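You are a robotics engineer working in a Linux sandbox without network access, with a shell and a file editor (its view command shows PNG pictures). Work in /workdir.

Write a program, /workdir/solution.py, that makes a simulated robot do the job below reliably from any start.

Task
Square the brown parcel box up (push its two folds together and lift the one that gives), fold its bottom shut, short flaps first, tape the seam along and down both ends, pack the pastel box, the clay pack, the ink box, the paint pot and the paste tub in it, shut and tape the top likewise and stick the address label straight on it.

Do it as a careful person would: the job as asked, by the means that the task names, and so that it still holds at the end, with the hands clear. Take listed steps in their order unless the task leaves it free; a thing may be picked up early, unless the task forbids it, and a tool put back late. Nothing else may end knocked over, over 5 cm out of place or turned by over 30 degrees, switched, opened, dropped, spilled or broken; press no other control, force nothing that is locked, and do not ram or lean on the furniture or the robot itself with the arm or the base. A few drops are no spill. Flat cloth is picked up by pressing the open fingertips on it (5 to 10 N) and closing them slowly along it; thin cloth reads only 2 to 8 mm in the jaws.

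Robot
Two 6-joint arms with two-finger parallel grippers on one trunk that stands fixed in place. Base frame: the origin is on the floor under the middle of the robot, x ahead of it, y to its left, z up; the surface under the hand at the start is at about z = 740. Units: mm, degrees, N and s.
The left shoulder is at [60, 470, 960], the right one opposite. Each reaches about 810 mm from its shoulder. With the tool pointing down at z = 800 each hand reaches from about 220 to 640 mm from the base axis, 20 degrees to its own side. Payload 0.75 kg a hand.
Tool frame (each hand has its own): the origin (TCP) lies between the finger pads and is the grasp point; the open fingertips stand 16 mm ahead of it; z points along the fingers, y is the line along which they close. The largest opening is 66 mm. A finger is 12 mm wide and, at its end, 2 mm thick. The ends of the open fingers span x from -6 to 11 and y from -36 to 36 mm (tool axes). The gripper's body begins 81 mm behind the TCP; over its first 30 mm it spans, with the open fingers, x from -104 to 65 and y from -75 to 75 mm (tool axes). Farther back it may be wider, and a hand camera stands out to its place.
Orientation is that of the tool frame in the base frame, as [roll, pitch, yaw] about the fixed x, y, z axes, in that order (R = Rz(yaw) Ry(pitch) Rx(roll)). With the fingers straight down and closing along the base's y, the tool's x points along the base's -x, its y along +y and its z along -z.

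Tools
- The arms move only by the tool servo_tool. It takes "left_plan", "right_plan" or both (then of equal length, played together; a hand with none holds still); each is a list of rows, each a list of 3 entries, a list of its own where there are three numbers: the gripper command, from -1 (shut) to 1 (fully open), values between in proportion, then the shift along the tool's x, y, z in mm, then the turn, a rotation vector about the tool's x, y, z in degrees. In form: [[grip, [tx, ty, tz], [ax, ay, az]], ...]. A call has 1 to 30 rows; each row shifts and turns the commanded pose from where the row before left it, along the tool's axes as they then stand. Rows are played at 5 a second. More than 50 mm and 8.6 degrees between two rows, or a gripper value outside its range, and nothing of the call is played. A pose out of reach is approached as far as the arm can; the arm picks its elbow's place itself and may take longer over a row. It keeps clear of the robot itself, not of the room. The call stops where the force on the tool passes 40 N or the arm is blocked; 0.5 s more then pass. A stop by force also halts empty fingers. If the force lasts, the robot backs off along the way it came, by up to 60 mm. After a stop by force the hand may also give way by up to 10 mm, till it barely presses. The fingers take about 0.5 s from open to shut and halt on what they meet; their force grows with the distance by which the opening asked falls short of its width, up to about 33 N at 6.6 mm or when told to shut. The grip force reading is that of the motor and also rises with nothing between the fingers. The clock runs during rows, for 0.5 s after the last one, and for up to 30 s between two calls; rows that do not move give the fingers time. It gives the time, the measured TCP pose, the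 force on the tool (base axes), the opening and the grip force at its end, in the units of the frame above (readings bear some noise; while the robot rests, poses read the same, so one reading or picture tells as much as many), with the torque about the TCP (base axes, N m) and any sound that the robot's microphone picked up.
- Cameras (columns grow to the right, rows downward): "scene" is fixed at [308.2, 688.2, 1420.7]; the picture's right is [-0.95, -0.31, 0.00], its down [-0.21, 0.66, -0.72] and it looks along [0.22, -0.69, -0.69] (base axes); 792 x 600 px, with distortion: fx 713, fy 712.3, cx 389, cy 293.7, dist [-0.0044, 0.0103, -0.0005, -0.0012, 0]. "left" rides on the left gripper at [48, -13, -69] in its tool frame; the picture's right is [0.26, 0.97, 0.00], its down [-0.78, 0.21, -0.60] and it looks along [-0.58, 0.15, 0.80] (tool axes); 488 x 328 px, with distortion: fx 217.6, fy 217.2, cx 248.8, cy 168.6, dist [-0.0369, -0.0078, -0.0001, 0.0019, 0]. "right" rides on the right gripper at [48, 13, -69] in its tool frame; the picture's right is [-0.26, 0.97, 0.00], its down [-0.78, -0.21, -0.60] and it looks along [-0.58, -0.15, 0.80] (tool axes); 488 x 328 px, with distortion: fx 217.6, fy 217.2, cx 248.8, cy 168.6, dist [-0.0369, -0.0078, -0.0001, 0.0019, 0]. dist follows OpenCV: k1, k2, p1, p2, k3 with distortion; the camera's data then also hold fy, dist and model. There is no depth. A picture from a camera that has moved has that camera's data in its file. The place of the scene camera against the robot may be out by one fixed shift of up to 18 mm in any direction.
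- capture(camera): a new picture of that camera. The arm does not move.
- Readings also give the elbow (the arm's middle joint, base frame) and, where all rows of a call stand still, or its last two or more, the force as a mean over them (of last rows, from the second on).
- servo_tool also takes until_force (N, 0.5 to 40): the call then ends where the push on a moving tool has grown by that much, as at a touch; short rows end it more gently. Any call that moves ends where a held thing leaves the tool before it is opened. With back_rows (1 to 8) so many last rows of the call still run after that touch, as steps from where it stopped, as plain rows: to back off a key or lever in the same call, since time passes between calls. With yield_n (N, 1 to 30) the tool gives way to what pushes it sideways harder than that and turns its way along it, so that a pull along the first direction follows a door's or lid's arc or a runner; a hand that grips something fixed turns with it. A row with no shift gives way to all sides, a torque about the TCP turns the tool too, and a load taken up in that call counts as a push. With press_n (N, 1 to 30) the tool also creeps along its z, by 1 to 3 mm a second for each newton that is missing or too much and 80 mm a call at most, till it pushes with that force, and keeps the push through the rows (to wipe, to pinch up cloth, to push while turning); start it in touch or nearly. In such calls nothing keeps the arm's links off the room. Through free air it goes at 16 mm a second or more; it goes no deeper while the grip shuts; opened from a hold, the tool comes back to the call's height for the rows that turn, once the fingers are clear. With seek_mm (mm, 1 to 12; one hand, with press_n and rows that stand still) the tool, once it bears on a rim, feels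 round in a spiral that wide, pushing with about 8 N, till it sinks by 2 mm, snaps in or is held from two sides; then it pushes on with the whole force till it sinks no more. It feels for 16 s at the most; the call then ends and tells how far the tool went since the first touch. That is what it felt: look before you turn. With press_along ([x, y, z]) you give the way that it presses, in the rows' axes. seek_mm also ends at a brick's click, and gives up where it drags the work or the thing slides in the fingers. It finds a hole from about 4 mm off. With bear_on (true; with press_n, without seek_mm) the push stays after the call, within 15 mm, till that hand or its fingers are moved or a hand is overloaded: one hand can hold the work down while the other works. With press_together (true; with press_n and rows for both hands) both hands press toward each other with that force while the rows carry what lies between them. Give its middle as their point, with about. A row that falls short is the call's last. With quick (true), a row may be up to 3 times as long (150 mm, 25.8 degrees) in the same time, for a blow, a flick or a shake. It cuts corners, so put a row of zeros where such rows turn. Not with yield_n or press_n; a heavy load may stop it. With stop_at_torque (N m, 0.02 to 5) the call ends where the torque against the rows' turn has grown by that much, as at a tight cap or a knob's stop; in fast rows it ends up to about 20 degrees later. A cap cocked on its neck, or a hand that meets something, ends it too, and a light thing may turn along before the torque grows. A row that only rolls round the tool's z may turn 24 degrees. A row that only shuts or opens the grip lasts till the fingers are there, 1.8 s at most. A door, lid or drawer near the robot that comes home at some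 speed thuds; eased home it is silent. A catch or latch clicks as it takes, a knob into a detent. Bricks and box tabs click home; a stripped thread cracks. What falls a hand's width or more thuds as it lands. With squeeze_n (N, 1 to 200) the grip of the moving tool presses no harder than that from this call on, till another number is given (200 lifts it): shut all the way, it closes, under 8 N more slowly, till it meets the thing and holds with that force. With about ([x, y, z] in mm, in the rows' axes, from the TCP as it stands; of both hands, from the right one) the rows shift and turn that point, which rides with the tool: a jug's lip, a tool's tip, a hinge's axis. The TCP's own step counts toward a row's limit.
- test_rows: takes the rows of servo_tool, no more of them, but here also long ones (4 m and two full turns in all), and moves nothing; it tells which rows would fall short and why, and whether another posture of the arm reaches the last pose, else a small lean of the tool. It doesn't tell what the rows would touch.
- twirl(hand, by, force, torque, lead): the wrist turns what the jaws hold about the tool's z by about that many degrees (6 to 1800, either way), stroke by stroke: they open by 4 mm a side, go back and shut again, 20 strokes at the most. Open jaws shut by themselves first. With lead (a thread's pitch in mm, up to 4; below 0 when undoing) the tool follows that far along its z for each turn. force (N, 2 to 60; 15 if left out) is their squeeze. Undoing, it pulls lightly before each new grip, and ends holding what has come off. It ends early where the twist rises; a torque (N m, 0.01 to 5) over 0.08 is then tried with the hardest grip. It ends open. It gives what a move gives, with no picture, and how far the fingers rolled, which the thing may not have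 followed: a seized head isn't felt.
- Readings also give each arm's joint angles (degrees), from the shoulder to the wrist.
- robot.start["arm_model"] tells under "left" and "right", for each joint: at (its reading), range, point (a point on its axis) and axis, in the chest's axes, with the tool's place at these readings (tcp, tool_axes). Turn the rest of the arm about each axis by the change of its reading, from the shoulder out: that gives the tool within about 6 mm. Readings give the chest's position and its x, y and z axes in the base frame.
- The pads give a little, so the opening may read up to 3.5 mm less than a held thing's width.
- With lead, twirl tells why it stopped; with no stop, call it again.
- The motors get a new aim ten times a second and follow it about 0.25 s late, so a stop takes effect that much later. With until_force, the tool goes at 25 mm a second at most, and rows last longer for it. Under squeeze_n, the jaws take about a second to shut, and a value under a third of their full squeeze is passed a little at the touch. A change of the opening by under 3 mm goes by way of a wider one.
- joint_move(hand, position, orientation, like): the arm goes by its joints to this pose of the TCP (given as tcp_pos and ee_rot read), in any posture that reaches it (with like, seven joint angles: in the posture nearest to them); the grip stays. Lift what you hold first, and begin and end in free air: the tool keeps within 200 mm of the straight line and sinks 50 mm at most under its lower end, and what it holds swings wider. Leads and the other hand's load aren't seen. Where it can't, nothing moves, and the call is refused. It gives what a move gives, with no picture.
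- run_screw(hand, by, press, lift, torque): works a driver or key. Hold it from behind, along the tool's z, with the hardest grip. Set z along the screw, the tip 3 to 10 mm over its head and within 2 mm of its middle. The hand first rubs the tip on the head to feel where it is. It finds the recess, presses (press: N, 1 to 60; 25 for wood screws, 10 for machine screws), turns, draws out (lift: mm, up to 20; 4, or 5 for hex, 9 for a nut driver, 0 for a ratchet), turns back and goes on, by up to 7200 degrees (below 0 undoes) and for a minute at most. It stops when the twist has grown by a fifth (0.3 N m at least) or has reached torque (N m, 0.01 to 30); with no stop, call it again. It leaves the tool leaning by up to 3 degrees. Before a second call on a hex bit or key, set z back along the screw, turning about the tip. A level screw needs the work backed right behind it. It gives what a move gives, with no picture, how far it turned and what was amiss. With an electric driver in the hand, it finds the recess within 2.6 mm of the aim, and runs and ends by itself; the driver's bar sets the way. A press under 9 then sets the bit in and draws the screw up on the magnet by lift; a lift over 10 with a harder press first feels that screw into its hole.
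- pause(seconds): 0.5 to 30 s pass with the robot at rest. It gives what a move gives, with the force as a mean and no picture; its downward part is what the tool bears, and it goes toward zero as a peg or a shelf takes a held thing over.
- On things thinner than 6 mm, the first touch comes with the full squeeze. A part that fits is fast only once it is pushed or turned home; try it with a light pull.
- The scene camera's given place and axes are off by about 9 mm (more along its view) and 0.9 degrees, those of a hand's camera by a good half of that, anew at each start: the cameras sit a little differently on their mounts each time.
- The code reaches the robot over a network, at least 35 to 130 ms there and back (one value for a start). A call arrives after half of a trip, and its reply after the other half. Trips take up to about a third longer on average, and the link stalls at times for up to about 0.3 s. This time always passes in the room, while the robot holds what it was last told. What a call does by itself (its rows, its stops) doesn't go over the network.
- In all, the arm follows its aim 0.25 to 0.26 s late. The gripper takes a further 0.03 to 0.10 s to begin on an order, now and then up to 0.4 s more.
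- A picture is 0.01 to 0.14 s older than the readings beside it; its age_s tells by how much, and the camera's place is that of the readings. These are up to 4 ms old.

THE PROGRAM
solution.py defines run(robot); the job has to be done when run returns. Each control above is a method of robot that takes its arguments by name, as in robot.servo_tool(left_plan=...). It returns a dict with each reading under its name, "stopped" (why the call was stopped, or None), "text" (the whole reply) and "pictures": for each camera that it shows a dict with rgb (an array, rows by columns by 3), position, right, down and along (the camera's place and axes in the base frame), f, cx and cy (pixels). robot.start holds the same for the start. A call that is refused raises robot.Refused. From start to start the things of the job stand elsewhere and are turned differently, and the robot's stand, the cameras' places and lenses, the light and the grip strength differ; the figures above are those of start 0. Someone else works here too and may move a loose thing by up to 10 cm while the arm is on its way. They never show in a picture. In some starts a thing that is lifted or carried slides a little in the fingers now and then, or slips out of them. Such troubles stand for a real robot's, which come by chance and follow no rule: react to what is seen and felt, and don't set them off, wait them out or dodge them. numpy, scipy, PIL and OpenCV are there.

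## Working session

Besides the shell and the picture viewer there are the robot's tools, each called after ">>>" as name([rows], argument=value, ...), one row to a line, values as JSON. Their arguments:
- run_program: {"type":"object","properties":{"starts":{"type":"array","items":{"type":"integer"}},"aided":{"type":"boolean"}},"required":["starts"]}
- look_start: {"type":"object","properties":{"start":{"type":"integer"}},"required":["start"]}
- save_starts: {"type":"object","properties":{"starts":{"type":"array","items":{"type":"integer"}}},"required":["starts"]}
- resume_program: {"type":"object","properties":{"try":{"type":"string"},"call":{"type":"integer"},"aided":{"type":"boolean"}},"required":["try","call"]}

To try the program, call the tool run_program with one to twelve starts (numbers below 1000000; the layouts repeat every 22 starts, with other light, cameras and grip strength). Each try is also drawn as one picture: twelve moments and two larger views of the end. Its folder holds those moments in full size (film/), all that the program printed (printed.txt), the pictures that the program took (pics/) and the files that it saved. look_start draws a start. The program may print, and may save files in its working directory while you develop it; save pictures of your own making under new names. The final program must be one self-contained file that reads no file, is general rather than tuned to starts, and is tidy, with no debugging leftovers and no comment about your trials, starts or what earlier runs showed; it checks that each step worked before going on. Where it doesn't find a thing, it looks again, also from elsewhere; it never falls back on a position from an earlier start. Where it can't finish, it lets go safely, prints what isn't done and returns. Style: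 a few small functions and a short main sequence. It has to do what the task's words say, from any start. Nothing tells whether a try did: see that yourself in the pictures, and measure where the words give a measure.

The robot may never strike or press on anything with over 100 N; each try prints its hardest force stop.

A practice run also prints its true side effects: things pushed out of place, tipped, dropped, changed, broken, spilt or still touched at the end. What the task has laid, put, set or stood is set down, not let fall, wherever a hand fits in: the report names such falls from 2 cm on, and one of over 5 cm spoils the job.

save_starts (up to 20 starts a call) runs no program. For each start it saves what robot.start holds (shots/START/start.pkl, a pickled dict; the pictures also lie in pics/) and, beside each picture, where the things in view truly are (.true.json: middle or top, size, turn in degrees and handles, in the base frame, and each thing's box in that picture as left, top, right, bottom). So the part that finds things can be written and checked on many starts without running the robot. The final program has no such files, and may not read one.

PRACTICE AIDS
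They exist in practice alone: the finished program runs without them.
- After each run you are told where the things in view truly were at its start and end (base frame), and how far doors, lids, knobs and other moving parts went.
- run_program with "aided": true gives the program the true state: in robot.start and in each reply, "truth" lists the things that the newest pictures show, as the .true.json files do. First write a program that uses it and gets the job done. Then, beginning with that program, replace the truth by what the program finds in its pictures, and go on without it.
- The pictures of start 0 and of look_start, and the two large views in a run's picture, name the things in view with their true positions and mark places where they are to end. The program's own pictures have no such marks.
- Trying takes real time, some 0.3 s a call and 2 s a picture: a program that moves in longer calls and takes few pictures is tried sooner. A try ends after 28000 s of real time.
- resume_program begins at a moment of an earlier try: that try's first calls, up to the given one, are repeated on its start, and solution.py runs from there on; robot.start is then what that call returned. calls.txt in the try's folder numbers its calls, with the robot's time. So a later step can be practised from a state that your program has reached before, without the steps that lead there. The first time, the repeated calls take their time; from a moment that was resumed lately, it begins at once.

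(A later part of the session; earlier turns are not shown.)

```bash
cd /workdir; cat src/b_vision.py src/c_models.py; cat rep.py vd.py
```

```text
# ---------------------------------------------------------------- seeing

def ramp(value, low, high):
    return np.clip((value - low) / (high - low), 0, 1)


# How much a pixel is of a colour, from log(red / green), log(green / blue) and its relative brightness.
COLOURS = {
    "purple": lambda a, b, light: ramp(b, -.1, -.35) * ramp(a, 0, .15),
    "green": lambda a, b, light: ramp(a, -.15, -.45) * ramp(b, .12, .3),
    "red": lambda a, b, light: ramp(a - b, .1, .5) * ramp(a, .35, .6) * ramp(b, -.3, -.1),
    "yellow": lambda a, b, light: ramp(b - a, .3, .6) * ramp(a, -.05, .1),
    "orange": lambda a, b, light: ramp(b, .5, .8) * ramp(a, .25, .4),
    "white": lambda a, b, light: ramp(a + b, .65, .4) * ramp(light, .5, .9),
    "black": lambda a, b, light: ramp(light, .42, .2),
}


def fingers(p, R, width, length=1):
    """The two fingers as wedges, length times 36 mm back from their tips."""
    tips = np.array([(x, y, FINGERTIP) for x in (7.5, -2) for y in (.4, 2.2)])
    roots = np.array([(x, y, -20) for x in (16, -12.3) for y in (2.7, 14.7)])
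    wedge = np.vstack([tips, tips + length * (roots - tips)]) + width / 2 * Y
    return [p + wedge * (1, side, 1) @ R.T for side in (-1, 1)]


class View:
    """One undistorted picture, with the camera's place and maps of its edges."""

    def __init__(self, picture, camera):
        self.camera = camera
        self.f, self.c = vec(picture["f"], picture["fy"]), vec(picture["cx"], picture["cy"])
        K = np.array([[self.f[0], 0, self.c[0]], [0, self.f[1], self.c[1]], [0, 0, 1]])
        self.rgb = cv2.undistort(np.asarray(picture["rgb"]), K, vec(*picture["dist"]))
        self.eye = vec(*picture["position"])
        self.R = np.array([picture["right"], picture["down"], picture["along"]], float).T
        self.fix = np.zeros(6)      # shift and turn from the camera's given place to its true one
        self.log = np.log(self.rgb.astype(np.float32) + 8)
        self.covered = np.ones(self.rgb.shape[:2], np.uint8)
        self.covered[4:-4, 4:-4] = 0
        self.maps = {}

    def local(self, points, fix=None):
        fix = self.fix if fix is None else fix
        return (points - self.eye - fix[:3]) @ turn(fix[3:]) @ self.R

    def pixels(self, local):
        return local[..., :2] / np.maximum(local[..., 2:], 5) * self.f + self.c

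    def ground(self, pixel, z):
        ray = turn(self.fix[3:]) @ self.R @ np.append((pixel - self.c) / self.f, 1)
        eye = self.eye + self.fix[:3]
        return eye + ray * (z - eye[2]) / min(ray[2], -.05)

    def cover(self, pixels):
        hull = cv2.convexHull(np.clip(pixels, -3000, 3000).astype(np.int32))
        cv2.fillConvexPoly(self.covered, hull, 1)
        cv2.polylines(self.covered, [hull], True, 1, 10)

    def mask(self, colour):
        red, green, blue = cv2.split(cv2.GaussianBlur(self.log, (0, 0), .8))
        light = np.exp(np.maximum(red, np.maximum(green, blue)))
        return COLOURS[colour](red - green, green - blue, light / np.percentile(light, 85)).astype(np.float32)

    def edges(self, colour):
        """Edge strength in 24 directions: of a colour's border, or with no colour of any step or dark line."""
        if colour not in self.maps:
            y, x = np.mgrid[-9:10, -9:10].astype(np.float32)
            grey = self.log.mean(2)
            image = self.mask(colour) if colour else np.dstack(
                [grey, 2 * (self.log[..., 0] - self.log[..., 2]), 3 * (self.log[..., 0] - self.log[..., 1])])
            maps, blind = [], self.covered > 0
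            for angle in range(0, 180, 15):
                along, across = x * cos(angle) + y * sin(angle), y * cos(angle) - x * sin(angle)
                blur = np.exp(-along ** 2 / (16 if colour else 40) - across ** 2 / 2.4)
                blur /= blur.sum()
                edge = cv2.filter2D(image, -1, 2.2 * blur * across)
                if not colour:
                    valley = 2.4 * blur * (across ** 2 - (blur * across ** 2).sum())
                    edge = np.maximum(np.linalg.norm(edge, axis=2), cv2.filter2D(grey, -1, valley))
                maps.append(edge)
            maps = np.array(maps)
            if colour:
                maps = np.maximum(np.concatenate([maps, -maps]), 0)
                maps = maps / (maps + .35)
            else:
                maps = np.maximum(maps - .6 * np.roll(maps, 6, 0), 0)
                maps = np.tile(maps / (maps + .09), (2, 1, 1))
                robot = (self.mask("black") > .1) & (self.log[..., 0] - self.log[..., 2] < .35)
                robot = cv2.morphologyEx(robot.astype(np.uint8), cv2.MORPH_OPEN, np.ones((9, 9)))
                blind |= cv2.dilate(robot, np.ones((9, 9))) > 0
            maps[:, blind] = 0
            self.maps[colour] = maps, blind
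        return self.maps[colour]


# A model gives convex groups of points for some numbers; their outlines are what is matched.
Model = namedtuple("Model", "groups colour chance good")
Match = namedtuple("Match", "x cov score quality seen")


def outline(view, groups, fix):
    """Weights that cut the visible outlines into short pieces: pieces = weights @ all points."""
    points, rows, first = view.local(np.vstack(groups), fix), [], 0
    pick = np.eye(len(points))
    for group in groups:
        own = np.arange(first, first + len(group))
        first += len(group)
        ring = own if len(own) <= 4 else own[cv2.convexHull(view.pixels(points[own]).astype(np.float32),
                                                            returnPoints=False).ravel()]
        for i, j in zip(ring, np.roll(ring, -1)[:len(ring) - (len(ring) == 2)]):
            size = .06 * np.linalg.norm(points[i] + points[j]) / 2
            cuts = np.linspace(0, 1, 1 + max(1, round(np.linalg.norm(points[i] - points[j]) / size)))[:, None]
            cuts = pick[i] * (1 - cuts) + pick[j] * cuts
            rows += zip(cuts, cuts[1:])
    weights = np.array(rows)
    middles = weights.mean(1) @ points
    keep = middles[:, 2] > 25
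    for quad in (view.local(group, fix) for group in groups if len(group) == 4):
        a, b = quad[1] - quad[0], quad[3] - quad[0]
        axes = np.linalg.inv([a, b, unit(np.cross(a, b))])
        eye, ends = -quad[0] @ axes, (middles - quad[0]) @ axes
        behind = ends[:, 2] * np.sign(eye[2]) < -2.5
        through = eye + (ends - eye) * (abs(eye[2]) / (abs(eye[2]) + np.abs(ends[:, 2:])))
        keep &= ~(behind & (np.abs(through[:, :2] - .5) < .505).all(1))
    return weights[keep]


def linearise(view, model, x, weights):
    """The pieces in the camera's axes, and how they move with the model's and the camera's numbers."""
    def pieces(x):
        return weights @ view.local(np.vstack(model.groups(*x[:-6])), x[-6:])
    base = pieces(x)
    return base, np.array([pieces(x + .05 * e) - base for e in np.eye(len(x))]) / .05


def directions(view, pieces):
    along = np.diff(view.pixels(pieces), axis=1)[:, 0] + 1e-9
    bins = np.rint(np.degrees(np.arctan2(along[:, 1], along[:, 0])) / 15).astype(int) % 24
    return bins, along[:, ::-1] * (-1, 1) / np.linalg.norm(along, axis=1)[:, None]


def cell(image, pixels):
    rows, columns = image.shape[-2:]
    pixels = np.rint(pixels).astype(int)
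    return np.clip(pixels[..., 1], 0, rows - 1), np.clip(pixels[..., 0], 0, columns - 1)


def polish(view, model, x, mean, cov):
    """Draw the outline onto the nearest edges, weighed against what was known before."""
    maps, blind = view.edges(model.colour)
    known = np.linalg.inv(cov)
    for round_, radius in enumerate((8, 6, 4, 3, 2, 2)):
        if round_ % 3 == 0:
            weights = outline(view, model.groups(*x[:-6]), x[-6:])
            if len(weights) < 4:
                return Match(x, cov, -1, 0, 0)
        pieces, slopes = linearise(view, model, x, weights)
        bins, normals = directions(view, pieces)
        middles, steps = view.pixels(pieces.mean(1)), np.arange(-radius, radius + .1, .5)
        J = ((view.pixels(pieces.mean(1) + .05 * slopes.mean(2)) - middles) * normals).sum(2).T / .05
        probe = middles[:, None] + steps[:, None] * normals[:, None]
        strength = map_coordinates(maps, [bins[:, None] + 0 * steps, probe[..., 1], probe[..., 0]], order=1)
        pull = strength ** 4 * np.exp(-1.5 * (steps / radius) ** 2) + 1e-9
        pull *= np.abs(steps - steps[pull.argmax(1), None]) <= 1.5
        offset, seen = pull @ steps / pull.sum(1), ~blind[cell(blind, middles)]
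        trust = seen * ramp(strength.max(1), .15, .55) ** 2 / (1 + (2.5 * offset / radius) ** 2) / max(1.5, radius / 2) ** 2
        information = known + J.T * trust @ J
        x = x + np.linalg.solve(information, J.T @ (trust * offset) + known @ (mean - x))
    on_edge = strength[seen][:, np.abs(steps) <= 1].max(1)
    score = (on_edge - model.chance).sum() - .1 * (x - mean) @ known @ (x - mean)
    return Match(x, np.linalg.inv(information), score, on_edge.sum() / max(seen.sum(), 1), seen.sum())


def match(view, model, means, cov):
    """The best fit of a model near any of the means (its own numbers, then the camera's six)."""
    maps, blind = view.edges(model.colour)
    wide = np.array([cv2.blur(cv2.dilate(edge, np.ones((5, 5))), (5, 5)) for edge in maps]) - model.chance
    wide[:, blind] = 0
    draws = np.random.default_rng(0).normal(size=(2500, len(cov))) * np.linspace(0, 1, 2500)[:, None] ** .2
    steps, starts = draws @ np.linalg.cholesky(cov).T, []
    for mean in means:
        pieces, slopes = linearise(view, model, mean, outline(view, model.groups(*mean[:-6]), mean[-6:]))
        middles = view.pixels(pieces.mean(1) + np.tensordot(steps, slopes.mean(2), 1))
        scores = wide[(directions(view, pieces)[0], *cell(wide, middles))].sum(1) - .1 * (draws ** 2).sum(1)
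        for _ in range(4 if len(pieces) else 0):
            best = scores.argmax()
            starts.append((scores[best], mean + steps[best], mean))
            scores[np.abs(middles - middles[best]).mean((1, 2)) < 3] = -np.inf
    starts = sorted(starts, key=lambda start: -start[0])[:6]
    fits = [(polish(view, model, x, mean, cov), mean) for _, x, mean in starts]
    return max(fits, key=lambda fit: fit[0].score, default=(Match(means[0], cov, -1, 0, 0), means[0]))


# What is learnt about each arm (joint offsets, shift of its foot, shift and turn of its camera) and the scene camera.
ARM_DOUBT = (.5, .7, .7, 2, 2, 2, 7, 7, 7, 3, 3, 3, .35, .35, .35)
SLOTS = {"left": slice(0, 15), "right": slice(15, 30), "scene": slice(30, 36)}
PLAY = np.diag(vec(1, 1, 1, .25, .25, .25) ** 2)


class Eyes:
    """Finds things in pictures, and learns from each find where the arms and cameras truly are."""

    def __init__(self, arms):
        self.arms = arms
        self.state, self.cov = np.zeros(36), np.diag(vec(*ARM_DOUBT, *ARM_DOUBT, 12, 12, 12, .6, .6, .6) ** 2)
        for hand in HANDS:
            p = vec(420, -SIDE[hand] * 120, 850)
            link = np.zeros((3, 36))
            link[:, SLOTS[hand]][:, :9] = np.hstack([jacobian(hand, inverse(hand, p, DOWN), p)[:3], np.eye(3)])
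            self.cov = np.linalg.inv(np.linalg.inv(self.cov) + link.T @ link / 5 ** 2)

    def snap(self, camera, cover=True):
        view = View(self.arms.robot.capture(camera=camera)["pictures"][camera], camera)
        link = np.eye(6)
        if camera in HANDS:
            p, R = self.arms.read(camera)
            link = np.hstack([jacobian(camera, inverse(camera, p, R), view.eye), np.eye(6, 3), block_diag(R, R)])
            mount = block_diag(R, R) @ self.state[SLOTS[camera]][9:]
            for finger in fingers(p, R, self.arms.width(camera), 2.1) if cover else ():
                view.cover(view.pixels(view.local(finger, mount)))
        view.link = np.zeros((6, 36))
        view.link[:, SLOTS[camera]] = link
        view.fix, view.play = view.link @ self.state[:36], PLAY
        return view

    def learn_mount(self, hand):
        """Where the camera sits on the hand, from where it shows the open fingers."""
        view = self.snap(hand, cover=False)
        view.link[:, SLOTS[hand]][:, :9] = 0
        view.play = PLAY / 100
        shape = fingers(*self.arms.read(hand), self.arms.width(hand))
        return self.fit(view, Model(lambda: shape, "black", .2, .36), [()], ()) is not None

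    def forget(self, doubt=()):
        """Drop the thing last followed, and make room for another with this doubt."""
        self.state = np.append(self.state[:36], np.zeros(len(doubt)))
        self.cov = block_diag(self.cov[:36, :36], *np.square(doubt))

    def fit(self, view, model, guesses=None, doubt=None, least=12):
        """Find a model near one of the guesses, or with none the thing last found. Gives its numbers or None."""
        if guesses is not None:
            self.forget(doubt)
        count = len(self.state) - 36
        link = np.roll(block_diag(view.link, np.eye(count)), count, axis=0)
        cov = link @ self.cov @ link.T + block_diag(np.zeros((count, count)), view.play)
        means = [np.append(guess, view.link @ self.state[:36]) for guess in ([self.state[36:]] if guesses is None else guesses)]
        if not means:
            return None
        found, mean = match(view, model, means, cov)
        self.last = found
        if found.quality < model.good or found.seen < least:
            return None
        gain = self.cov @ link.T @ np.linalg.inv(cov)
        self.state[36:] = mean[:-6]
        self.state = self.state + gain @ (found.x - mean)
        self.cov = self.cov - gain @ (cov - found.cov) @ gain.T
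        view.fix = found.x[-6:]
        for hand, arm in self.arms.arm.items():
            arm.offsets, arm.shift = np.split(self.state[SLOTS[hand]][:9].copy(), [6])
        return self.state[36:].copy()


# ---------------------------------------------------------------- the things

def cuboid(length, width, low, high, x=0, y=0):
    return np.array([(x + i * length / 2, y + j * width / 2, z) for i in (-1, 1) for j in (-1, 1) for z in (low, high)])


def drum(diameter, low, high, x=0, y=0):
    return np.array([(x + diameter / 2 * cos(a), y + diameter / 2 * sin(a), z)
                     for a in range(0, 360, 24) for z in (low, high)])


def on_table(*groups):
    return lambda x, y, yaw: [Place(x, y, yaw).carry(group) for group in groups]


def flat_lines(short=123, long=126, hinge=42, long_hinge=46, left=111, crease=-50, right=-270, rise=0):
    """Edges and creases of the flat box, from the middle of its lower long wall."""
    lines = [((-long, left, 6), (long, left, 6)), ((-long, right, 9), (long, right, 9)),
             ((-long, crease, 12 + rise), (long, crease, 12 + rise))]
    lines += [((side * x, left, 7), (side * x, crease, 12 + rise)) for side in (-1, 1) for x in (short, hinge)]
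    return lines + [((side * x, crease, 12 + rise), (side * x, right, 11)) for side in (-1, 1) for x in (long, long_hinge)]


FLAT_BOX = Model(on_table(*flat_lines()), None, .25, .38)

TRAY = 6    # height of the tray's floor
Good = namedtuple("Good", "name size model symmetry depth spot tool")


def good(name, colour, size, lid, depth, spot, tool):
    """Depth of the grip, spot in the box, and the tool's heading, pitch and roll there."""
    shape = drum(size[0], TRAY + size[2] - lid, TRAY + size[2]) if lid else cuboid(*size[:2], TRAY, TRAY + size[2])
    symmetry = 15 if lid else 90 if size[0] == size[1] else 180
    return Good(name, size, Model(on_table(shape), colour, .2, .4), symmetry, depth, spot, tool)


GOODS = (good("pastel box", "purple", (100, 52, 22), 0, 12, (48, -20), (126, 27, -3)),
         good("clay pack", "green", (85, 40, 28), 0, 14, (-56, -28), (47, 31, 4)),
         good("ink box", "black", (42, 42, 55), 0, 16, (-3, -49), (90, 20, 0)),
         good("paint pot", "red", (40, 40, 46), 12, 16, (-33, 46), (-87, 26, -3)),
         good("paste tub", "yellow", (46, 46, 36), 12, 14, (28, 53), (-105, 30, 0)))

LABEL = Model(on_table(cuboid(114, 76, 75, 75.2)), "white", .2, .45)


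def gun_parts(hx=20, hy=8, d=72, top=56, x=-94, y=-17, length=116, width=24, slant=0, low=12, high=46):
    return drum(d, top - .2, top, hx, hy), cuboid(length, width, low, high) @ Rz(slant).T + (x, y, 0)


GUN = Model(on_table(*gun_parts()), "red", .2, .4)
exec(''.join(open('/workdir/src/'+f).read() for f in('a_base.py','b_vision.py','c_models.py')))
import pickle,time,copy
from vd import *
np.set_printoptions(precision=1,suppress=True,linewidth=200)
class Fake:
    def capture(s,camera): return {'pictures':{camera:s.d['pic']}}
def setup(D):
    r=Fake();r.start=D[0]['r'];a=Arms(r);return a,Eyes(a)
def at(a,d): a.robot.d=d;a.reply=d['r']
def over(v,model,x,col=(0,255,0),im=None):
    im=v.rgb.copy() if im is None else im;G=model.groups(*x[:-6]);W=outline(v,G,x[-6:])
    if len(W):
      for a,b in np.clip(v.pixels(W@v.local(np.vstack(G),x[-6:])),-2000,2000): cv2.line(im,tuple((a*16).astype(int)),tuple(((a+b)*8).astype(int)),col,1,cv2.LINE_AA,4)
    return im
def blobs(view,colour,z,centre,within):
    n,_,st,c=cv2.connectedComponentsWithStats(cv2.morphologyEx(((view.mask(colour)>.5)&(view.covered==0)).astype(np.uint8),cv2.MORPH_CLOSE,np.ones((7,7))))
    P=[view.ground(c[i],z)[:2] for i in np.argsort(-st[1:,4])+1 if st[i,4]>120]
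    return [p for p in P if np.hypot(*(p-centre))<within][:3]
import pickle,cv2,numpy as np,sys
def mont(ims,cols,sc=1,out='/workdir/v/a.png'):
    ims=[cv2.resize(i,None,fx=sc,fy=sc,interpolation=cv2.INTER_CUBIC if sc>1 else cv2.INTER_AREA) if sc!=1 else i for i in ims]
    H=max(i.shape[0] for i in ims);W=max(i.shape[1] for i in ims);M=np.zeros((-(-len(ims)//cols)*H,cols*W,3),np.uint8)
    for k,i in enumerate(ims): M[k//cols*H:k//cols*H+i.shape[0],k%cols*W:k%cols*W+i.shape[1]]=i if i.ndim==3 else i[...,None]
    cv2.imwrite(out,M[:,:,::-1])
def data(r): return pickle.load(open(f'/workdir/runs/{r}/data.pkl','rb'))
```

```bash
cd /workdir; cat common.py
```

```text
from lib1 import *
def boxframe(b,default=(425,-25,823,-90)):
    t=b.truth().get('box inside') or b.mem['T']['box inside'] if b.robot.real else dict(top=default[:3],yaw=default[3])
    B=Rz(t['yaw']+90);O=V(*t['top'][:2],740)+B@V(40,0,0)
    return B,(lambda x,y,z:O+B@V(x,y,z))
def flapgrips(C,Q,th,splay=0,p=26,x=-98,s=12,g=None):
    out={}
    S=Q@Rx(90-th)
    for h,k in(('left',1),('right',-1)):
        T=S@Rz(-k*splay)
        out[h]=W(V(*C)+Q@V(0,k*110,0)+S@V(-42,k*1.7,s)+T@V(x+42,0,0),T@Ry(p-90)@DOWN,g)
    return out
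def path(f,a,b,n):
    ws=[f(*[u+(v-u)*k/n for u,v in zip(a,b)]) for k in range(1,n+1)]
    return {h:[w[h] for w in ws] for h in ws[0]}
def ang(b,k='left wall'):
    T=b.truth()
    if k=='left wall':
        for n,f in(('left wall',0),('right wall',0),('back wall',1)):
            if 'box '+n in T: return 180-T['box '+n]['now'] if f else T['box '+n]['now']
    return T.get('box '+k,{}).get('now')
def backgrip(C,Q,th,yaw,bend,roll,x=-100,y=-45,back=0,g=None):
    """C tube centre, Q lying->world"""
    T=Q@Ry(bend);H=V(*C)+Q@V(-46,-80*cosd(th),80*sind(th)+1.7)
    z=V(cosd(yaw),sind(yaw),0)
    return W(H+T@(V(x+46,y,0)-back*z),T@frame(z,y=roll*Z),g)
def slerp(A,B,t): return A@rv(logd(A.T@B)*t)
def longgrip(C,Q,th,side,y,bend,yaw=0,roll=-1,x=-100,back=0,g=None):
    """side +1 back flap, -1 front flap; bend outward"""
    T=Q@Ry(side*bend);H=V(*C)+Q@V(-46,-side*80*cosd(th),side*(80*sind(th)+1.7))
    z=V(cosd(yaw),sind(yaw),0)
    return W(H+T@(V(x+46,y,0)-back*z),T@frame(z,y=roll*Z),g)
def gunaxes(be=38): return np.array([[-cosd(be),0,sind(be)],[0,1,0],[-sind(be),0,-cosd(be)]]).T
def gun(p,lean,yaw=0,be=38,RO=V(192,-31,0)):
    G=gunaxes(be);Rg=Rz(yaw)@Ry(-lean)@np.array([-Z,X,-Y]).T
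    return np.array(p,float)-Rg@RO,Rg@G.T
def tand(a): return math.tan(math.radians(a))
def lean(S,lu,lv,bracket):
    """tool leaning toward +u,+v by lu,lv; bracket toward heading (deg from u)"""
    return S@frame([-tand(lu),-tand(lv),-1],x=-V(cosd(bracket),sind(bracket),0))
def tip(p,R,g=None,F=None): return W(np.asarray(p,float)-16*R[:,2],R,g,F)
def standing(b,default=(420,-60,-38)):
    if not b.robot.real: S=Rz(default[2]);O=V(*default[:2],740)
    else:
        b.truth();T=b.mem['T'];c=V(*T['box']['centre']);n=V(*T['box inside']['top']);a=T['box']['yaw']
        S=Rz((a+128)%180-128);k=np.sign((c-n)@S[:,1]);th=ang(b) or 90
        O=c-k*S[:,1]*81.7-k*S[:,0]*80*cosd(th)*(1 if n[2]>c[2] else -1);O[2]=740
    b.mem['box']=(S,O,V(114,84,b.mem.get('H',252)))
    return S,(lambda u,v,z:O+S@V(u,v,z))
def pad(p,R,out,g,F=None):
    """outer pad's tip at p; out = outward direction"""
    return W(np.asarray(p,float)-16*R[:,2]-np.sign(R[:,1]@out)*16.5*(g+1)*R[:,1],R,g,F)
def flapgrip(S,P,h,a,u=-80,r=58,pitch=50,back=0,g=None,F=None):
    """left hand on the near corner of the +v long flap folded by a; h hinge height"""
    T=S@Rx(a);z=V(sind(pitch),0,-cosd(pitch))
    return W(P(u,80,h)+T@(V(0,1.7,r)-back*z),T@frame(z,x=-Z),g,F)
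def flapgrip(S,P,h,a,k=1,u=-82,r=60,pitch=50,back=0,g=None,F=None):
    T=S@Rx(k*a);z=V(sind(pitch),0,-cosd(pitch))
    return W(P(u,80*k,h)+T@(V(0,1.7*k,r)-back*z),T@frame(z,x=-Z),g,F)
def flapgrip(S,P,h,a,k=1,u=-82,r=60,pitch=50,back=0,g=None,F=None,roll=-1):
    T=S@Rx(k*a);z=V(sind(pitch),0,-cosd(pitch))
    return W(P(u,80*k,h)+T@(V(0,1.7*k,r)-back*z),T@frame(z,x=roll*Z),g,F)

def gunaxes(be=47): return np.array([[cosd(be),0,sind(be)],[0,-1,0],[sind(be),0,-cosd(be)]]).T
def gun(p,lean,yaw=0,be=47,RO=V(198,-29,10)):
    G=gunaxes(be);Rg=Rz(yaw)@Ry(-lean)@np.array([-Z,X,-Y]).T
    return np.array(p,float)-Rg@RO,Rg@G.T
def safe(f):
    def run(robot):
        try: f(robot)
        except Exception as e:
            import traceback;print('EXC',repr(e)[:200],[(x.name,x.lineno) for x in traceback.extract_tb(e.__traceback__)[1:]])
    return run
def pinch(C,S,a,pitch,off=0,F=0):
    RL=S@frame([0,-cosd(pitch),-sind(pitch)],x=Z)@Rz(a);RR=Rz(-8)@frame([0,cosd(35),-sind(35)],x=Z);v=S[:,1];up=.5*Z*(F>0)
    return dict(left=tip(C+v*(83.4+off+6*sind(pitch)),RL,1,up-F*v),right=tip(C-v*(83.4+off+3),RR,-1,up+F*v))
def reachable(h,p,R,most=597):
    ax=unit(np.cross(Z,(SH[h]-p)*[1,1,0]))
    for a in range(0,40):
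        S=rv(ax*a)@R
        if reach(h,p,S)<=most: break
    return S
def flap_point(half,H,a,r,off=0):
    """distance from the middle and height of a point on a flap's outer face"""
    return half-r*sind(a)+(3.4+off)*cosd(a),H+r*cosd(a)+(3.4+off)*sind(a)-7
def fold_short(b,S,P,H,most=112,skew=12):
    u_,v_=S[:,0],S[:,1]
    RL=lean(S,-49,-8,-12);RR=lean(S,22,-22,90)
    def short(a,r=56,off=0,F=0):
        u,z=flap_point(110,H-4,a,r,off)
        return dict(left=tip(P(-u,-skew*.7,z),RL,-1,S@V(cosd(a),.15*skew/40,-sind(a))*F),right=tip(P(u,skew*.3,z),RR,-1,S@V(-cosd(a),-.15*skew/40,-sind(a))*F))
    b.go(left=tip(P(-160,-10,H+135),RL,-1),right=tip(P(138,0,H+110),RR,-1))
    b.move(**short(0,off=18));b.show('at')
    for a,F in((0,0),(12,3.5),(35,3.5),(60,3.5),(85,3.5),(most,3.5)): b.move(**short(a,F=F),step=8);b.show(a)
    b.move(right=[short(85,F=2)['right'],short(60)['right'],tip(P(60,-12,H+75),RR)],left=short(103,46,F=3.5)['left']);b.pic();b.show('short')
def fold_long(b,S,P,H):
    u_,v_=S[:,0],S[:,1]
    RH=lean(S,0,-3,90);RR=lean(S,30,-32,0);RL=lean(S,-35,-5,0)
    b.move(right=tip(P(16,-12,H+60),RH,1));b.settle('right');b.pic('right')
    b.move(right=[tip(P(15,-12,H+35),RH),tip(P(8,-12,H+15),RH,F=-2*Z),tip(P(4,-12,H-8),RH,F=-3*Z),tip(P(1,-12,H-28),RH,F=-5*Z)],step=8);b.pic('right');b.show('two')
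    G=lambda a,**k:flapgrip(S,P,H-5,a,**k)
    b.move(left=[W(b.aim('left')[0]+S@V(-45,0,45),F=0*Z),W(b.aim('left')[0]+S@V(-90,0,70))]);b.pic('right');b.show('left out')
    b.move(left=G(0,back=70,g=.6));b.move(left=G(0));b.grip('left',-1);b.move(left=G(0,F=-5*Z));b.show('grip')
    for a in (25,58): b.move(left=G(a,F=-7*Z-v_*2),turn=4);b.show(a)
    RL=lean(S,-25,15,0);RR=lean(S,15,-35,90)
    def long(a,r=58,off=0,F=0,u=10):
        v,z=flap_point(80,H,a,r,off)
        return dict(left=pad(P(-40,v,z),RL,v_,.5,S@V(0,-cosd(a),-sind(a))*F),right=tip(P(u,-v,z),RR,-1,S@V(0,cosd(a),-sind(a))*F))
    b.move(right=[tip(P(0,-15,H+15),RH,F=0*Z),tip(P(10,-20,H+105),RH)]);b.show('right out')
    b.move(left=G(62,F=-9*Z),right=tip(P(10,-110,H+105),RR,-1));b.move(right=long(0,off=18)['right']);b.show('at')
    for a,F in((0,0),(12,4),(35,4.5),(60,4.5),(80,4.5)): b.move(right=long(a,F=F)['right'],left=W(F=-9*Z-v_*F*cosd(a)*.7),step=8);b.show(a)
    b.move(right=long(92,F=8,u=45)['right'],step=8);b.show(92)
    b.move(left=G(52,F=0*Z));b.grip('left',-.5);b.move(left=G(42,back=50));b.show('left out')
    b.move(left=W(P(-150,60,H+120)));b.move(left=pad(P(-50,75,H+100),RL,v_,.5));b.move(left=long(30,off=15)['left']);b.show('at')
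    for a,F in((35,0),(55,3),(75,4.5),(92,6)): b.move(left=long(a,F=F)['left'],step=8);b.show(a)
    b.move(left=tip(P(-40,0,H-4),lean(S,-25,0,0),F=-10*Z));b.show('across')
    b.move(right=tip(P(50,-60,H+70),RR,F=0*Z));b.pic();b.show('held');b.pic('left')
def flapgrip(S,P,h,a,k=1,u=-91,r=54,pitch=68,back=0,g=None,F=None,roll=-1):
    T=S@Rx(k*a);z=V(sind(pitch),0,-cosd(pitch))
    return W(P(u,80*k,h)+T@(V(0,1.7*k,r)-back*z),T@frame(z,x=roll*Z),g,F)
def upright(b,default):
    if not b.robot.real: S=Rz(default[2]);O=V(*default[:2],740)
    else:
        b.truth();t=b.mem['T']['box'];S=Rz(t['yaw']);O=V(*t['centre'][:2],740)-81.7*S[:,1]
    b.mem['box']=(S,O,V(114,84,b.mem.get('H',172)))
    return S,(lambda u,v,z:O+S@V(u,v,z))
def shift(b,S,P,x,y,psi,F=6):
    C=P(0,0,55);S2=Rz(psi);D=V(x,y,795)
    b.go(**pinch(C+V(0,0,130),S,180,40,off=50))
    b.move(**pinch(C,S,180,40,off=15));b.move(**pinch(C,S,180,40),step=5);b.move(**pinch(C,S,180,40,F=F))
    b.move(**pinch(D,S2,180,40,F=F),step=10);b.settle('left','right',n=1);b.move(**pinch(D,S2,180,40,off=25),step=8);b.move(**pinch(D+190*Z,S2,180,40,off=50));b.pic();b.show('shifted')
def gun_grip(b):
    t=b.mem['T'].get('red tape gun') or dict(centre=[512,-384,769],yaw=1)
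    Q=Rz(t['yaw']-1);return V(*t['centre'][:2],764)+Q@V(-46,-13,0),Q
def take_gun(b):
    p,Q=b.mem['gun']=gun_grip(b);RG=Q@gunaxes(5).T;A=b.A['right']
    b.go(right=W(p+V(-30,0,200),Q@gunaxes(20).T,1))
    b.move(right=W(p+Q@V(-10,0,86),RG));b.settle('right');b.pic('right')
    b.move(right=W(p),step=12);b.settle('right');b.grip('right',-1);b.show('grip','r')
    b.move(right=[W(p+Q@V(120*(1-cosd(a)),0,200*sind(a))) for a in(15,30,45,60,70)],step=15)
    b.move(right=W(p+256*Z));b.move(right=W(p+256*Z,Q@gunaxes(25).T))
    G=gunaxes();A.at=G@V(198,-29,10);A.load=(2.2,G@V(90,10,0));b.pic();b.pic('right');b.show('gun','r')
def return_gun(b):
    p,Q=b.mem['gun'];A=b.A['right']
    b.move(right=W(p+256*Z,Q@gunaxes(47).T));b.move(right=W(p+136*Z,Q@gunaxes(30).T));b.move(right=W(p+66*Z))
    A.load=(0,0*Z);A.at=0*Z
    b.move(right=W(p+3*Z),step=8);b.grip('right',1);b.move(right=[W(p+Q@V(-30,0,66)),W(p+Q@V(-50,0,136))]);b.pic();b.show('returned','r');print(b.truth().get('red tape gun'))
def tape(b,S,P,H,first,l0,last):
    u_=S[:,0];psi=math.degrees(math.atan2(u_[1],u_[0]));A=b.A['right'];h=H+4
    def tg(tag):
        b.show(tag,'r');t=b.truth().get('red tape gun');O=P(0,0,0);p,R=b.pose('right')
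        print('    roller read',(p+R@A.at-O)@S,'tilt',t and t['tilt'],'T',b.r['right_wrist_torque'])
    g=lambda u,z,l,F=None,v=8:W(*gun(P(u,v,h+z),l,psi),None,F)
    b.go(right=W(*gun(P(170,-50,h+70),-8,psi)));b.move(right=g(145,30,0));b.pic();b.pic('left');tg('near')
    b.move(right=g(145,-first,l0),step=15);b.move(right=g(126,-first,l0),step=6)
    b.move(right=g(125,-first,l0,-4.5*u_),left=W(F=-12*Z+2*u_));b.pic();tg('wall')
    b.move(right=[g(125,-16,l0),g(124,9,-10,-1*u_),g(120,14,-10,0*Z),g(103,14,-10)],step=5);tg('over');b.move(right=[g(103,0,-10),g(103,0,-10,-12*Z),g(70,0,-5)],step=5);tg('12')
    b.move(right=[g(70,0,-5,-9*Z),g(40,0,0)],step=5);b.pic('left');tg('9')
    RL=lean(S,-10,40,-100)
    b.move(left=W(P(-60,0,h+54),F=0*Z))
    b.move(left=tip(P(-30,50,h+39),RL,0));b.move(left=tip(P(-30,48,h-8),RL,F=-10*Z),step=10)
    b.move(right=[g(40,0,0,-12*Z),g(-30,0,0)],step=6);tg('mid');b.move(right=g(-98,0,0),step=6);b.pic();tg('end')
    b.move(right=[g(-98,0,0,0*Z),g(-104,10,0),g(-112,8,50)],step=5,turn=4);tg('turned')
    b.move(right=[g(-130,-4,52,v=0),g(-130,-31,56,v=0)],step=5);tg('round')
    b.move(right=g(-125,-31,56,4.5*u_,0),left=W(F=-10*Z-2*u_));tg('wall')
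    b.move(right=g(-125,-last,56,v=0),step=4);b.pic();tg('down')
    for l in (50,44,38,32,26):
        r=b.move(right=g(-125,-last-1,l,3*u_,0),turn=3)
        if 'snap' in r['text']: break
    tg(l)
    b.move(right=g(-140,-last-3,l,0*Z),left=W(F=-10*Z),step=6);b.move(right=g(-150,-last+10,20),left=[W(F=0*Z),W(P(-30,110,h+54))]);b.move(right=g(-150,30,0,v=-40),left=W(V(330,280,1000)));b.pic()
    b.move(right=g(0,60,0,v=-150));b.pic();tg('free')
def camframe(h):
    s=1 if h=='right' else -1
    return V(48,13*s,-69),frame([-.58,-.15*s,.8],x=[-.26*s,.97,0])
def look(h,eye,target,up=0):
    """tool pose that puts the camera at eye, the target `up` degrees above the picture's middle"""
    c,K=camframe(h);best=None
    for a in range(0,360,10):
        R=frame(np.asarray(target,float)-eye,x=unit(np.cross(Z,np.asarray(target,float)-eye+1e-3*X)))@Rz(a)@Rx(-up)@K.T;p=eye-R@c
        q=ik(h,p,R)
        if q is None: continue
        m=min(604-reach(h,p,R),np.minimum(q-LO,HI-q).min(),q[4]-8,30)-abs(q[5])/100
        if best is None or m>best[0]: best=(m,p,R)
    return W(*best[1:],1)
def tape(b,S,P,H,first,l0,last,push=5.5):
    u_=S[:,0];psi=math.degrees(math.atan2(u_[1],u_[0]));A=b.A['right'];h=H+4;O=P(0,0,h);be=47;RO=V(198,-29,10)
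    def rd(): p,R=b.pose('right');return (p+R@gunaxes(be)@RO-O)@S
    def tg(tag):
        t=b.truth().get('red tape gun');bx=b.truth().get('box',{})
        print(f'#{b.n}',tag,'roller',rd().round(),'tilt',t and t['tilt'],'w',b.r['right_width'],'box',bx.get('centre'),bx.get('yaw'))
    g=lambda u,z,l,F=None,v=0:W(*gun(P(u,v,h+z),l,psi,be,RO),None,F)
    b.go(right=W(*gun(P(170,-50,h+70),-8,psi)));b.move(right=g(150,40,0));b.pic();tg('near')
    def measure():
        t=b.truth()['red tape gun'];a=t['tilt']-90;return (V(*t['centre'])-O)@S+V(-14,152*sind(a),-152),a
    for i in range(2*b.robot.real):
        m,a=measure();print('   measured',m,a);be+=a;p,R=b.pose('right');e=(O+S@m-p)@R@gunaxes(be)
        d=Rx(0)@e;L=np.hypot(d[0],d[2]);RO=V(L,-29,RO[2]+(m[1]-rd()[1] if i else 0)*0)
        RO=V(e[0],-29,e[2]);A.at=gunaxes(be)@RO;print('   RO',e,be)
        b.move(right=g(150,25,0));b.pic();b.pic('left');tg('near')
    b.move(right=g(150,-first,l0),step=15);b.move(right=g(128,-first,l0),step=6)
    b.move(right=g(125,-first,l0,-push*u_),left=W(F=-12*Z+3*u_));b.pic();tg('wall')
    b.move(right=g(125,-26,l0),step=4);tg('up');wall=rd()[0]
    for z in range(-22,30,4):
        b.move(right=g(125,z,l0));tg(z)
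        if rd()[0]<wall-8: break
    b.pic();b.pic('left');u,_,z0=rd();z0-=3
    b.move(right=g(u-3,z0,l0,-8*Z-1*u_),left=W(F=-12*Z));tg('on top')
    b.move(right=g(65,z0,5,-12*Z),step=5);b.pic();b.pic('left');tg('65')
    b.move(right=g(35,z0,8,-10*Z),step=5);b.pic();b.pic('left');tg('35')
    RL=lean(S,-10,40,-100)
    b.move(left=W(P(-60,0,h+54),F=0*Z))
    b.move(left=tip(P(-30,50,h+39),RL,0));b.move(left=tip(P(-30,48,h-8),RL,F=-10*Z),step=10)
    b.move(right=g(-80,z0,12,-10*Z),step=6);b.pic();tg('mid');top=rd()[2]
    for u in range(-88,-170,-7):
        b.move(right=g(u,z0,14,-7*Z));tg(u);assert not b.last['stopped']
        if rd()[2]<top-5: break
    b.pic();b.pic('left');e=rd()[0]
    b.move(right=[g(e-3,top-3,14,0*Z),g(e-10,top,52)],step=5,turn=4);b.pic();tg('turned')
    b.move(right=g(e-12,top-25,56,v=0),step=5);b.pic();tg('round')
    b.move(right=g(e-5,top-25,56,5*u_,0),left=W(F=-10*Z-2*u_));b.pic();tg('wall')
    b.move(right=g(e-5,top-last,56,v=0),step=4);b.pic();tg('down')
    for l in (50,44,38,32,26):
        r=b.move(right=g(e-5,top-last-1,l,3*u_,0),turn=3)
        if 'snap' in r['text']: break
    tg(l)
    b.move(right=g(-145,top-last,l,0*Z),left=W(F=-10*Z),step=6);b.move(right=g(-155,top-last+10,20),left=[W(F=0*Z),W(P(-30,110,h+54))]);b.move(right=g(-155,40,0,v=-40),left=W(V(330,280,1000)));b.pic()
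    b.move(right=g(0,70,0,v=-150));b.pic();tg('free')
def tape(b,S,P,H,l0=-6):
    u_=S[:,0];psi=math.degrees(math.atan2(u_[1],u_[0]));A=b.A['right'];h=H+4;O=P(0,0,h);be=47;RO=V(198,-29,10);off=np.zeros(3);said=['']
    def rd(): p,R=b.pose('right');return (p+R@gunaxes(be)@RO-O)@S
    def tg(tag):
        t=b.truth().get('red tape gun');bx=b.truth().get('box',{})
        print(f'#{b.n}',tag,'roller',rd().round(),'true',t and measure()[0].round(),'off',off.round(),'tilt',t and t['tilt'],'w',b.r['right_width'],'box',bx.get('centre'),bx.get('yaw'))
    g=lambda u,z,l,F=None,v=0:W(*gun(O+S@(V(u,v,z)+off),l,psi,be,RO),None,F)
    def measure():
        t=b.truth()['red tape gun'];a=t['tilt']-90;return (V(*t['centre'])-O)@S+V(-50,150*sind(a),-150),a
    def roll(u,z,l,n=None,F=0,step=6,**k):
        """n: index of the pressed axis"""
        t=V(u,0,z);f=np.zeros(3)
        if n is not None: off[n]=0;t[n]=rd()[n];f[n]=F
        r=b.move(right=g(t[0],t[2],l,S@f),step=step,**k);said[0]+=r['text'];assert not r['stopped']
        e=t-rd()
        if n is not None: e[n]=0
        off[:]=np.clip(off+.6*e*V(.5,1,1),-20,20);return rd()
    b.go(right=W(*gun(P(170,-50,h+70),-8,psi)));b.move(right=g(140,30,0));b.pic();tg('near')
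    for i in range(2*b.robot.real):
        m,a=measure();be+=a;p,R=b.pose('right');e=(O+S@m-p)@R@gunaxes(be)
        RO=V(e[0],-29,e[2]);A.at=gunaxes(be)@RO;print('   RO',e,be)
        roll(140,22,0);b.pic();b.pic('left');tg('near')
    roll(140,-46,l0,step=15);roll(125,-46,l0);roll(105,-46,l0,left=W(F=-12*Z+2*u_));tg('at')
    for i in range(2): roll(0,-46,l0,0,-3.5);tg('wall')
    b.pic()
    for z in (-34,-22): roll(0,z,l0,0,-3.5,step=4);tg('up')
    wall=rd()[0];off[0]=0
    for z in range(-12,30,4):
        b.move(right=g(wall-24,z,l0,0*Z));tg(z)
        if rd()[0]<wall-12: break
    b.pic();b.pic('left');u,_,z0=rd();u=min(u,wall-24)
    b.move(right=g(u,z0-12,l0,0*Z),left=W(F=-12*Z),step=4);tg('landed')
    for t,l in((0,l0),(.3,-3),(.65,1),(1,3)): roll(u+(42-u)*t,0,l,2,-7);tg('top')
    b.pic();b.pic('left')
    RL=lean(S,-10,40,-100)
    b.move(left=W(P(-60,0,h+54),F=0*Z))
    b.move(left=tip(P(-30,50,h+39),RL,0));b.move(left=tip(P(-30,48,h-8),RL,F=-10*Z),step=10)
    for u in (10,-20,-50,-80): roll(u,0,8,2,-7);tg('top')
    b.pic();top=rd()[2]
    for u in range(-88,-150,-8):
        b.move(right=g(u,top,12));tg(u)
        if rd()[2]<top-5: break
    b.pic();e=rd()[0];off[:]=0
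    b.move(right=[g(e-3,top-8,12,0*Z),g(e-8,top-8,52)],step=5,turn=4);b.pic();tg('turned')
    roll(e-8,top-26,56);roll(e-8,top-26,56);b.pic();tg('round')
    roll(e+10,top-26,56,left=W(F=-10*Z-2*u_));tg('at')
    for z in (26,26,38,50): roll(0,top-z,56,0,3.5,step=4);tg('wall')
    b.pic()
    for l in (50,44,38,32,26):
        said[0]='';roll(0,top-50,l,0,3,turn=3);tg(l)
        if 'snap' in said[0]: break
    e=rd()[0];off[:]=0
    b.move(right=g(e-20,top-50,l,0*Z),left=W(F=-10*Z),step=6);b.move(right=g(-155,-35,20),left=[W(F=0*Z),W(P(-30,110,h+54))]);b.move(right=g(-155,40,0,v=-40),left=W(V(330,280,1000)));b.pic()
    b.move(right=g(0,70,0,v=-150));b.pic();tg('free')
def return_gun(b):
    p,Q=b.mem['gun'];A=b.A['right'];p=p+Q@V(-8,0,0)
    b.go(right=W(p+Q@V(20,0,240),Q@gunaxes(15).T));b.move(right=W(p+Q@V(30,0,135)));b.pic()
    A.load=(0,0*Z);A.at=0*Z
    b.move(right=[W(p+Q@V(200*(1-cosd(a)),0,3+200*sind(a))) for a in(30,20,10,0)],step=10);b.show('down','r');b.grip('right',1);b.move(right=[W(p+Q@V(-15,0,66)),W(p+Q@V(-30,0,160))]);b.pic();b.show('returned','r');print(b.truth().get('red tape gun'))
def looks(h,eye,target,up=0):
    c,K=camframe(h);out=[];eye=np.asarray(eye,float);d=np.asarray(target,float)-eye
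    for a in range(0,360,10):
        R=frame(d,x=unit(np.cross(Z,d+1e-3*X)))@Rz(a)@Rx(-up)@K.T;p=eye-R@c;q=ik(h,p,R)
        if q is None: continue
        m=min(604-reach(h,p,R),np.minimum(q-LO,HI-q).min(),q[4]-8,30)
        if m>10: out.append((m,p,R,q))
    return out
```

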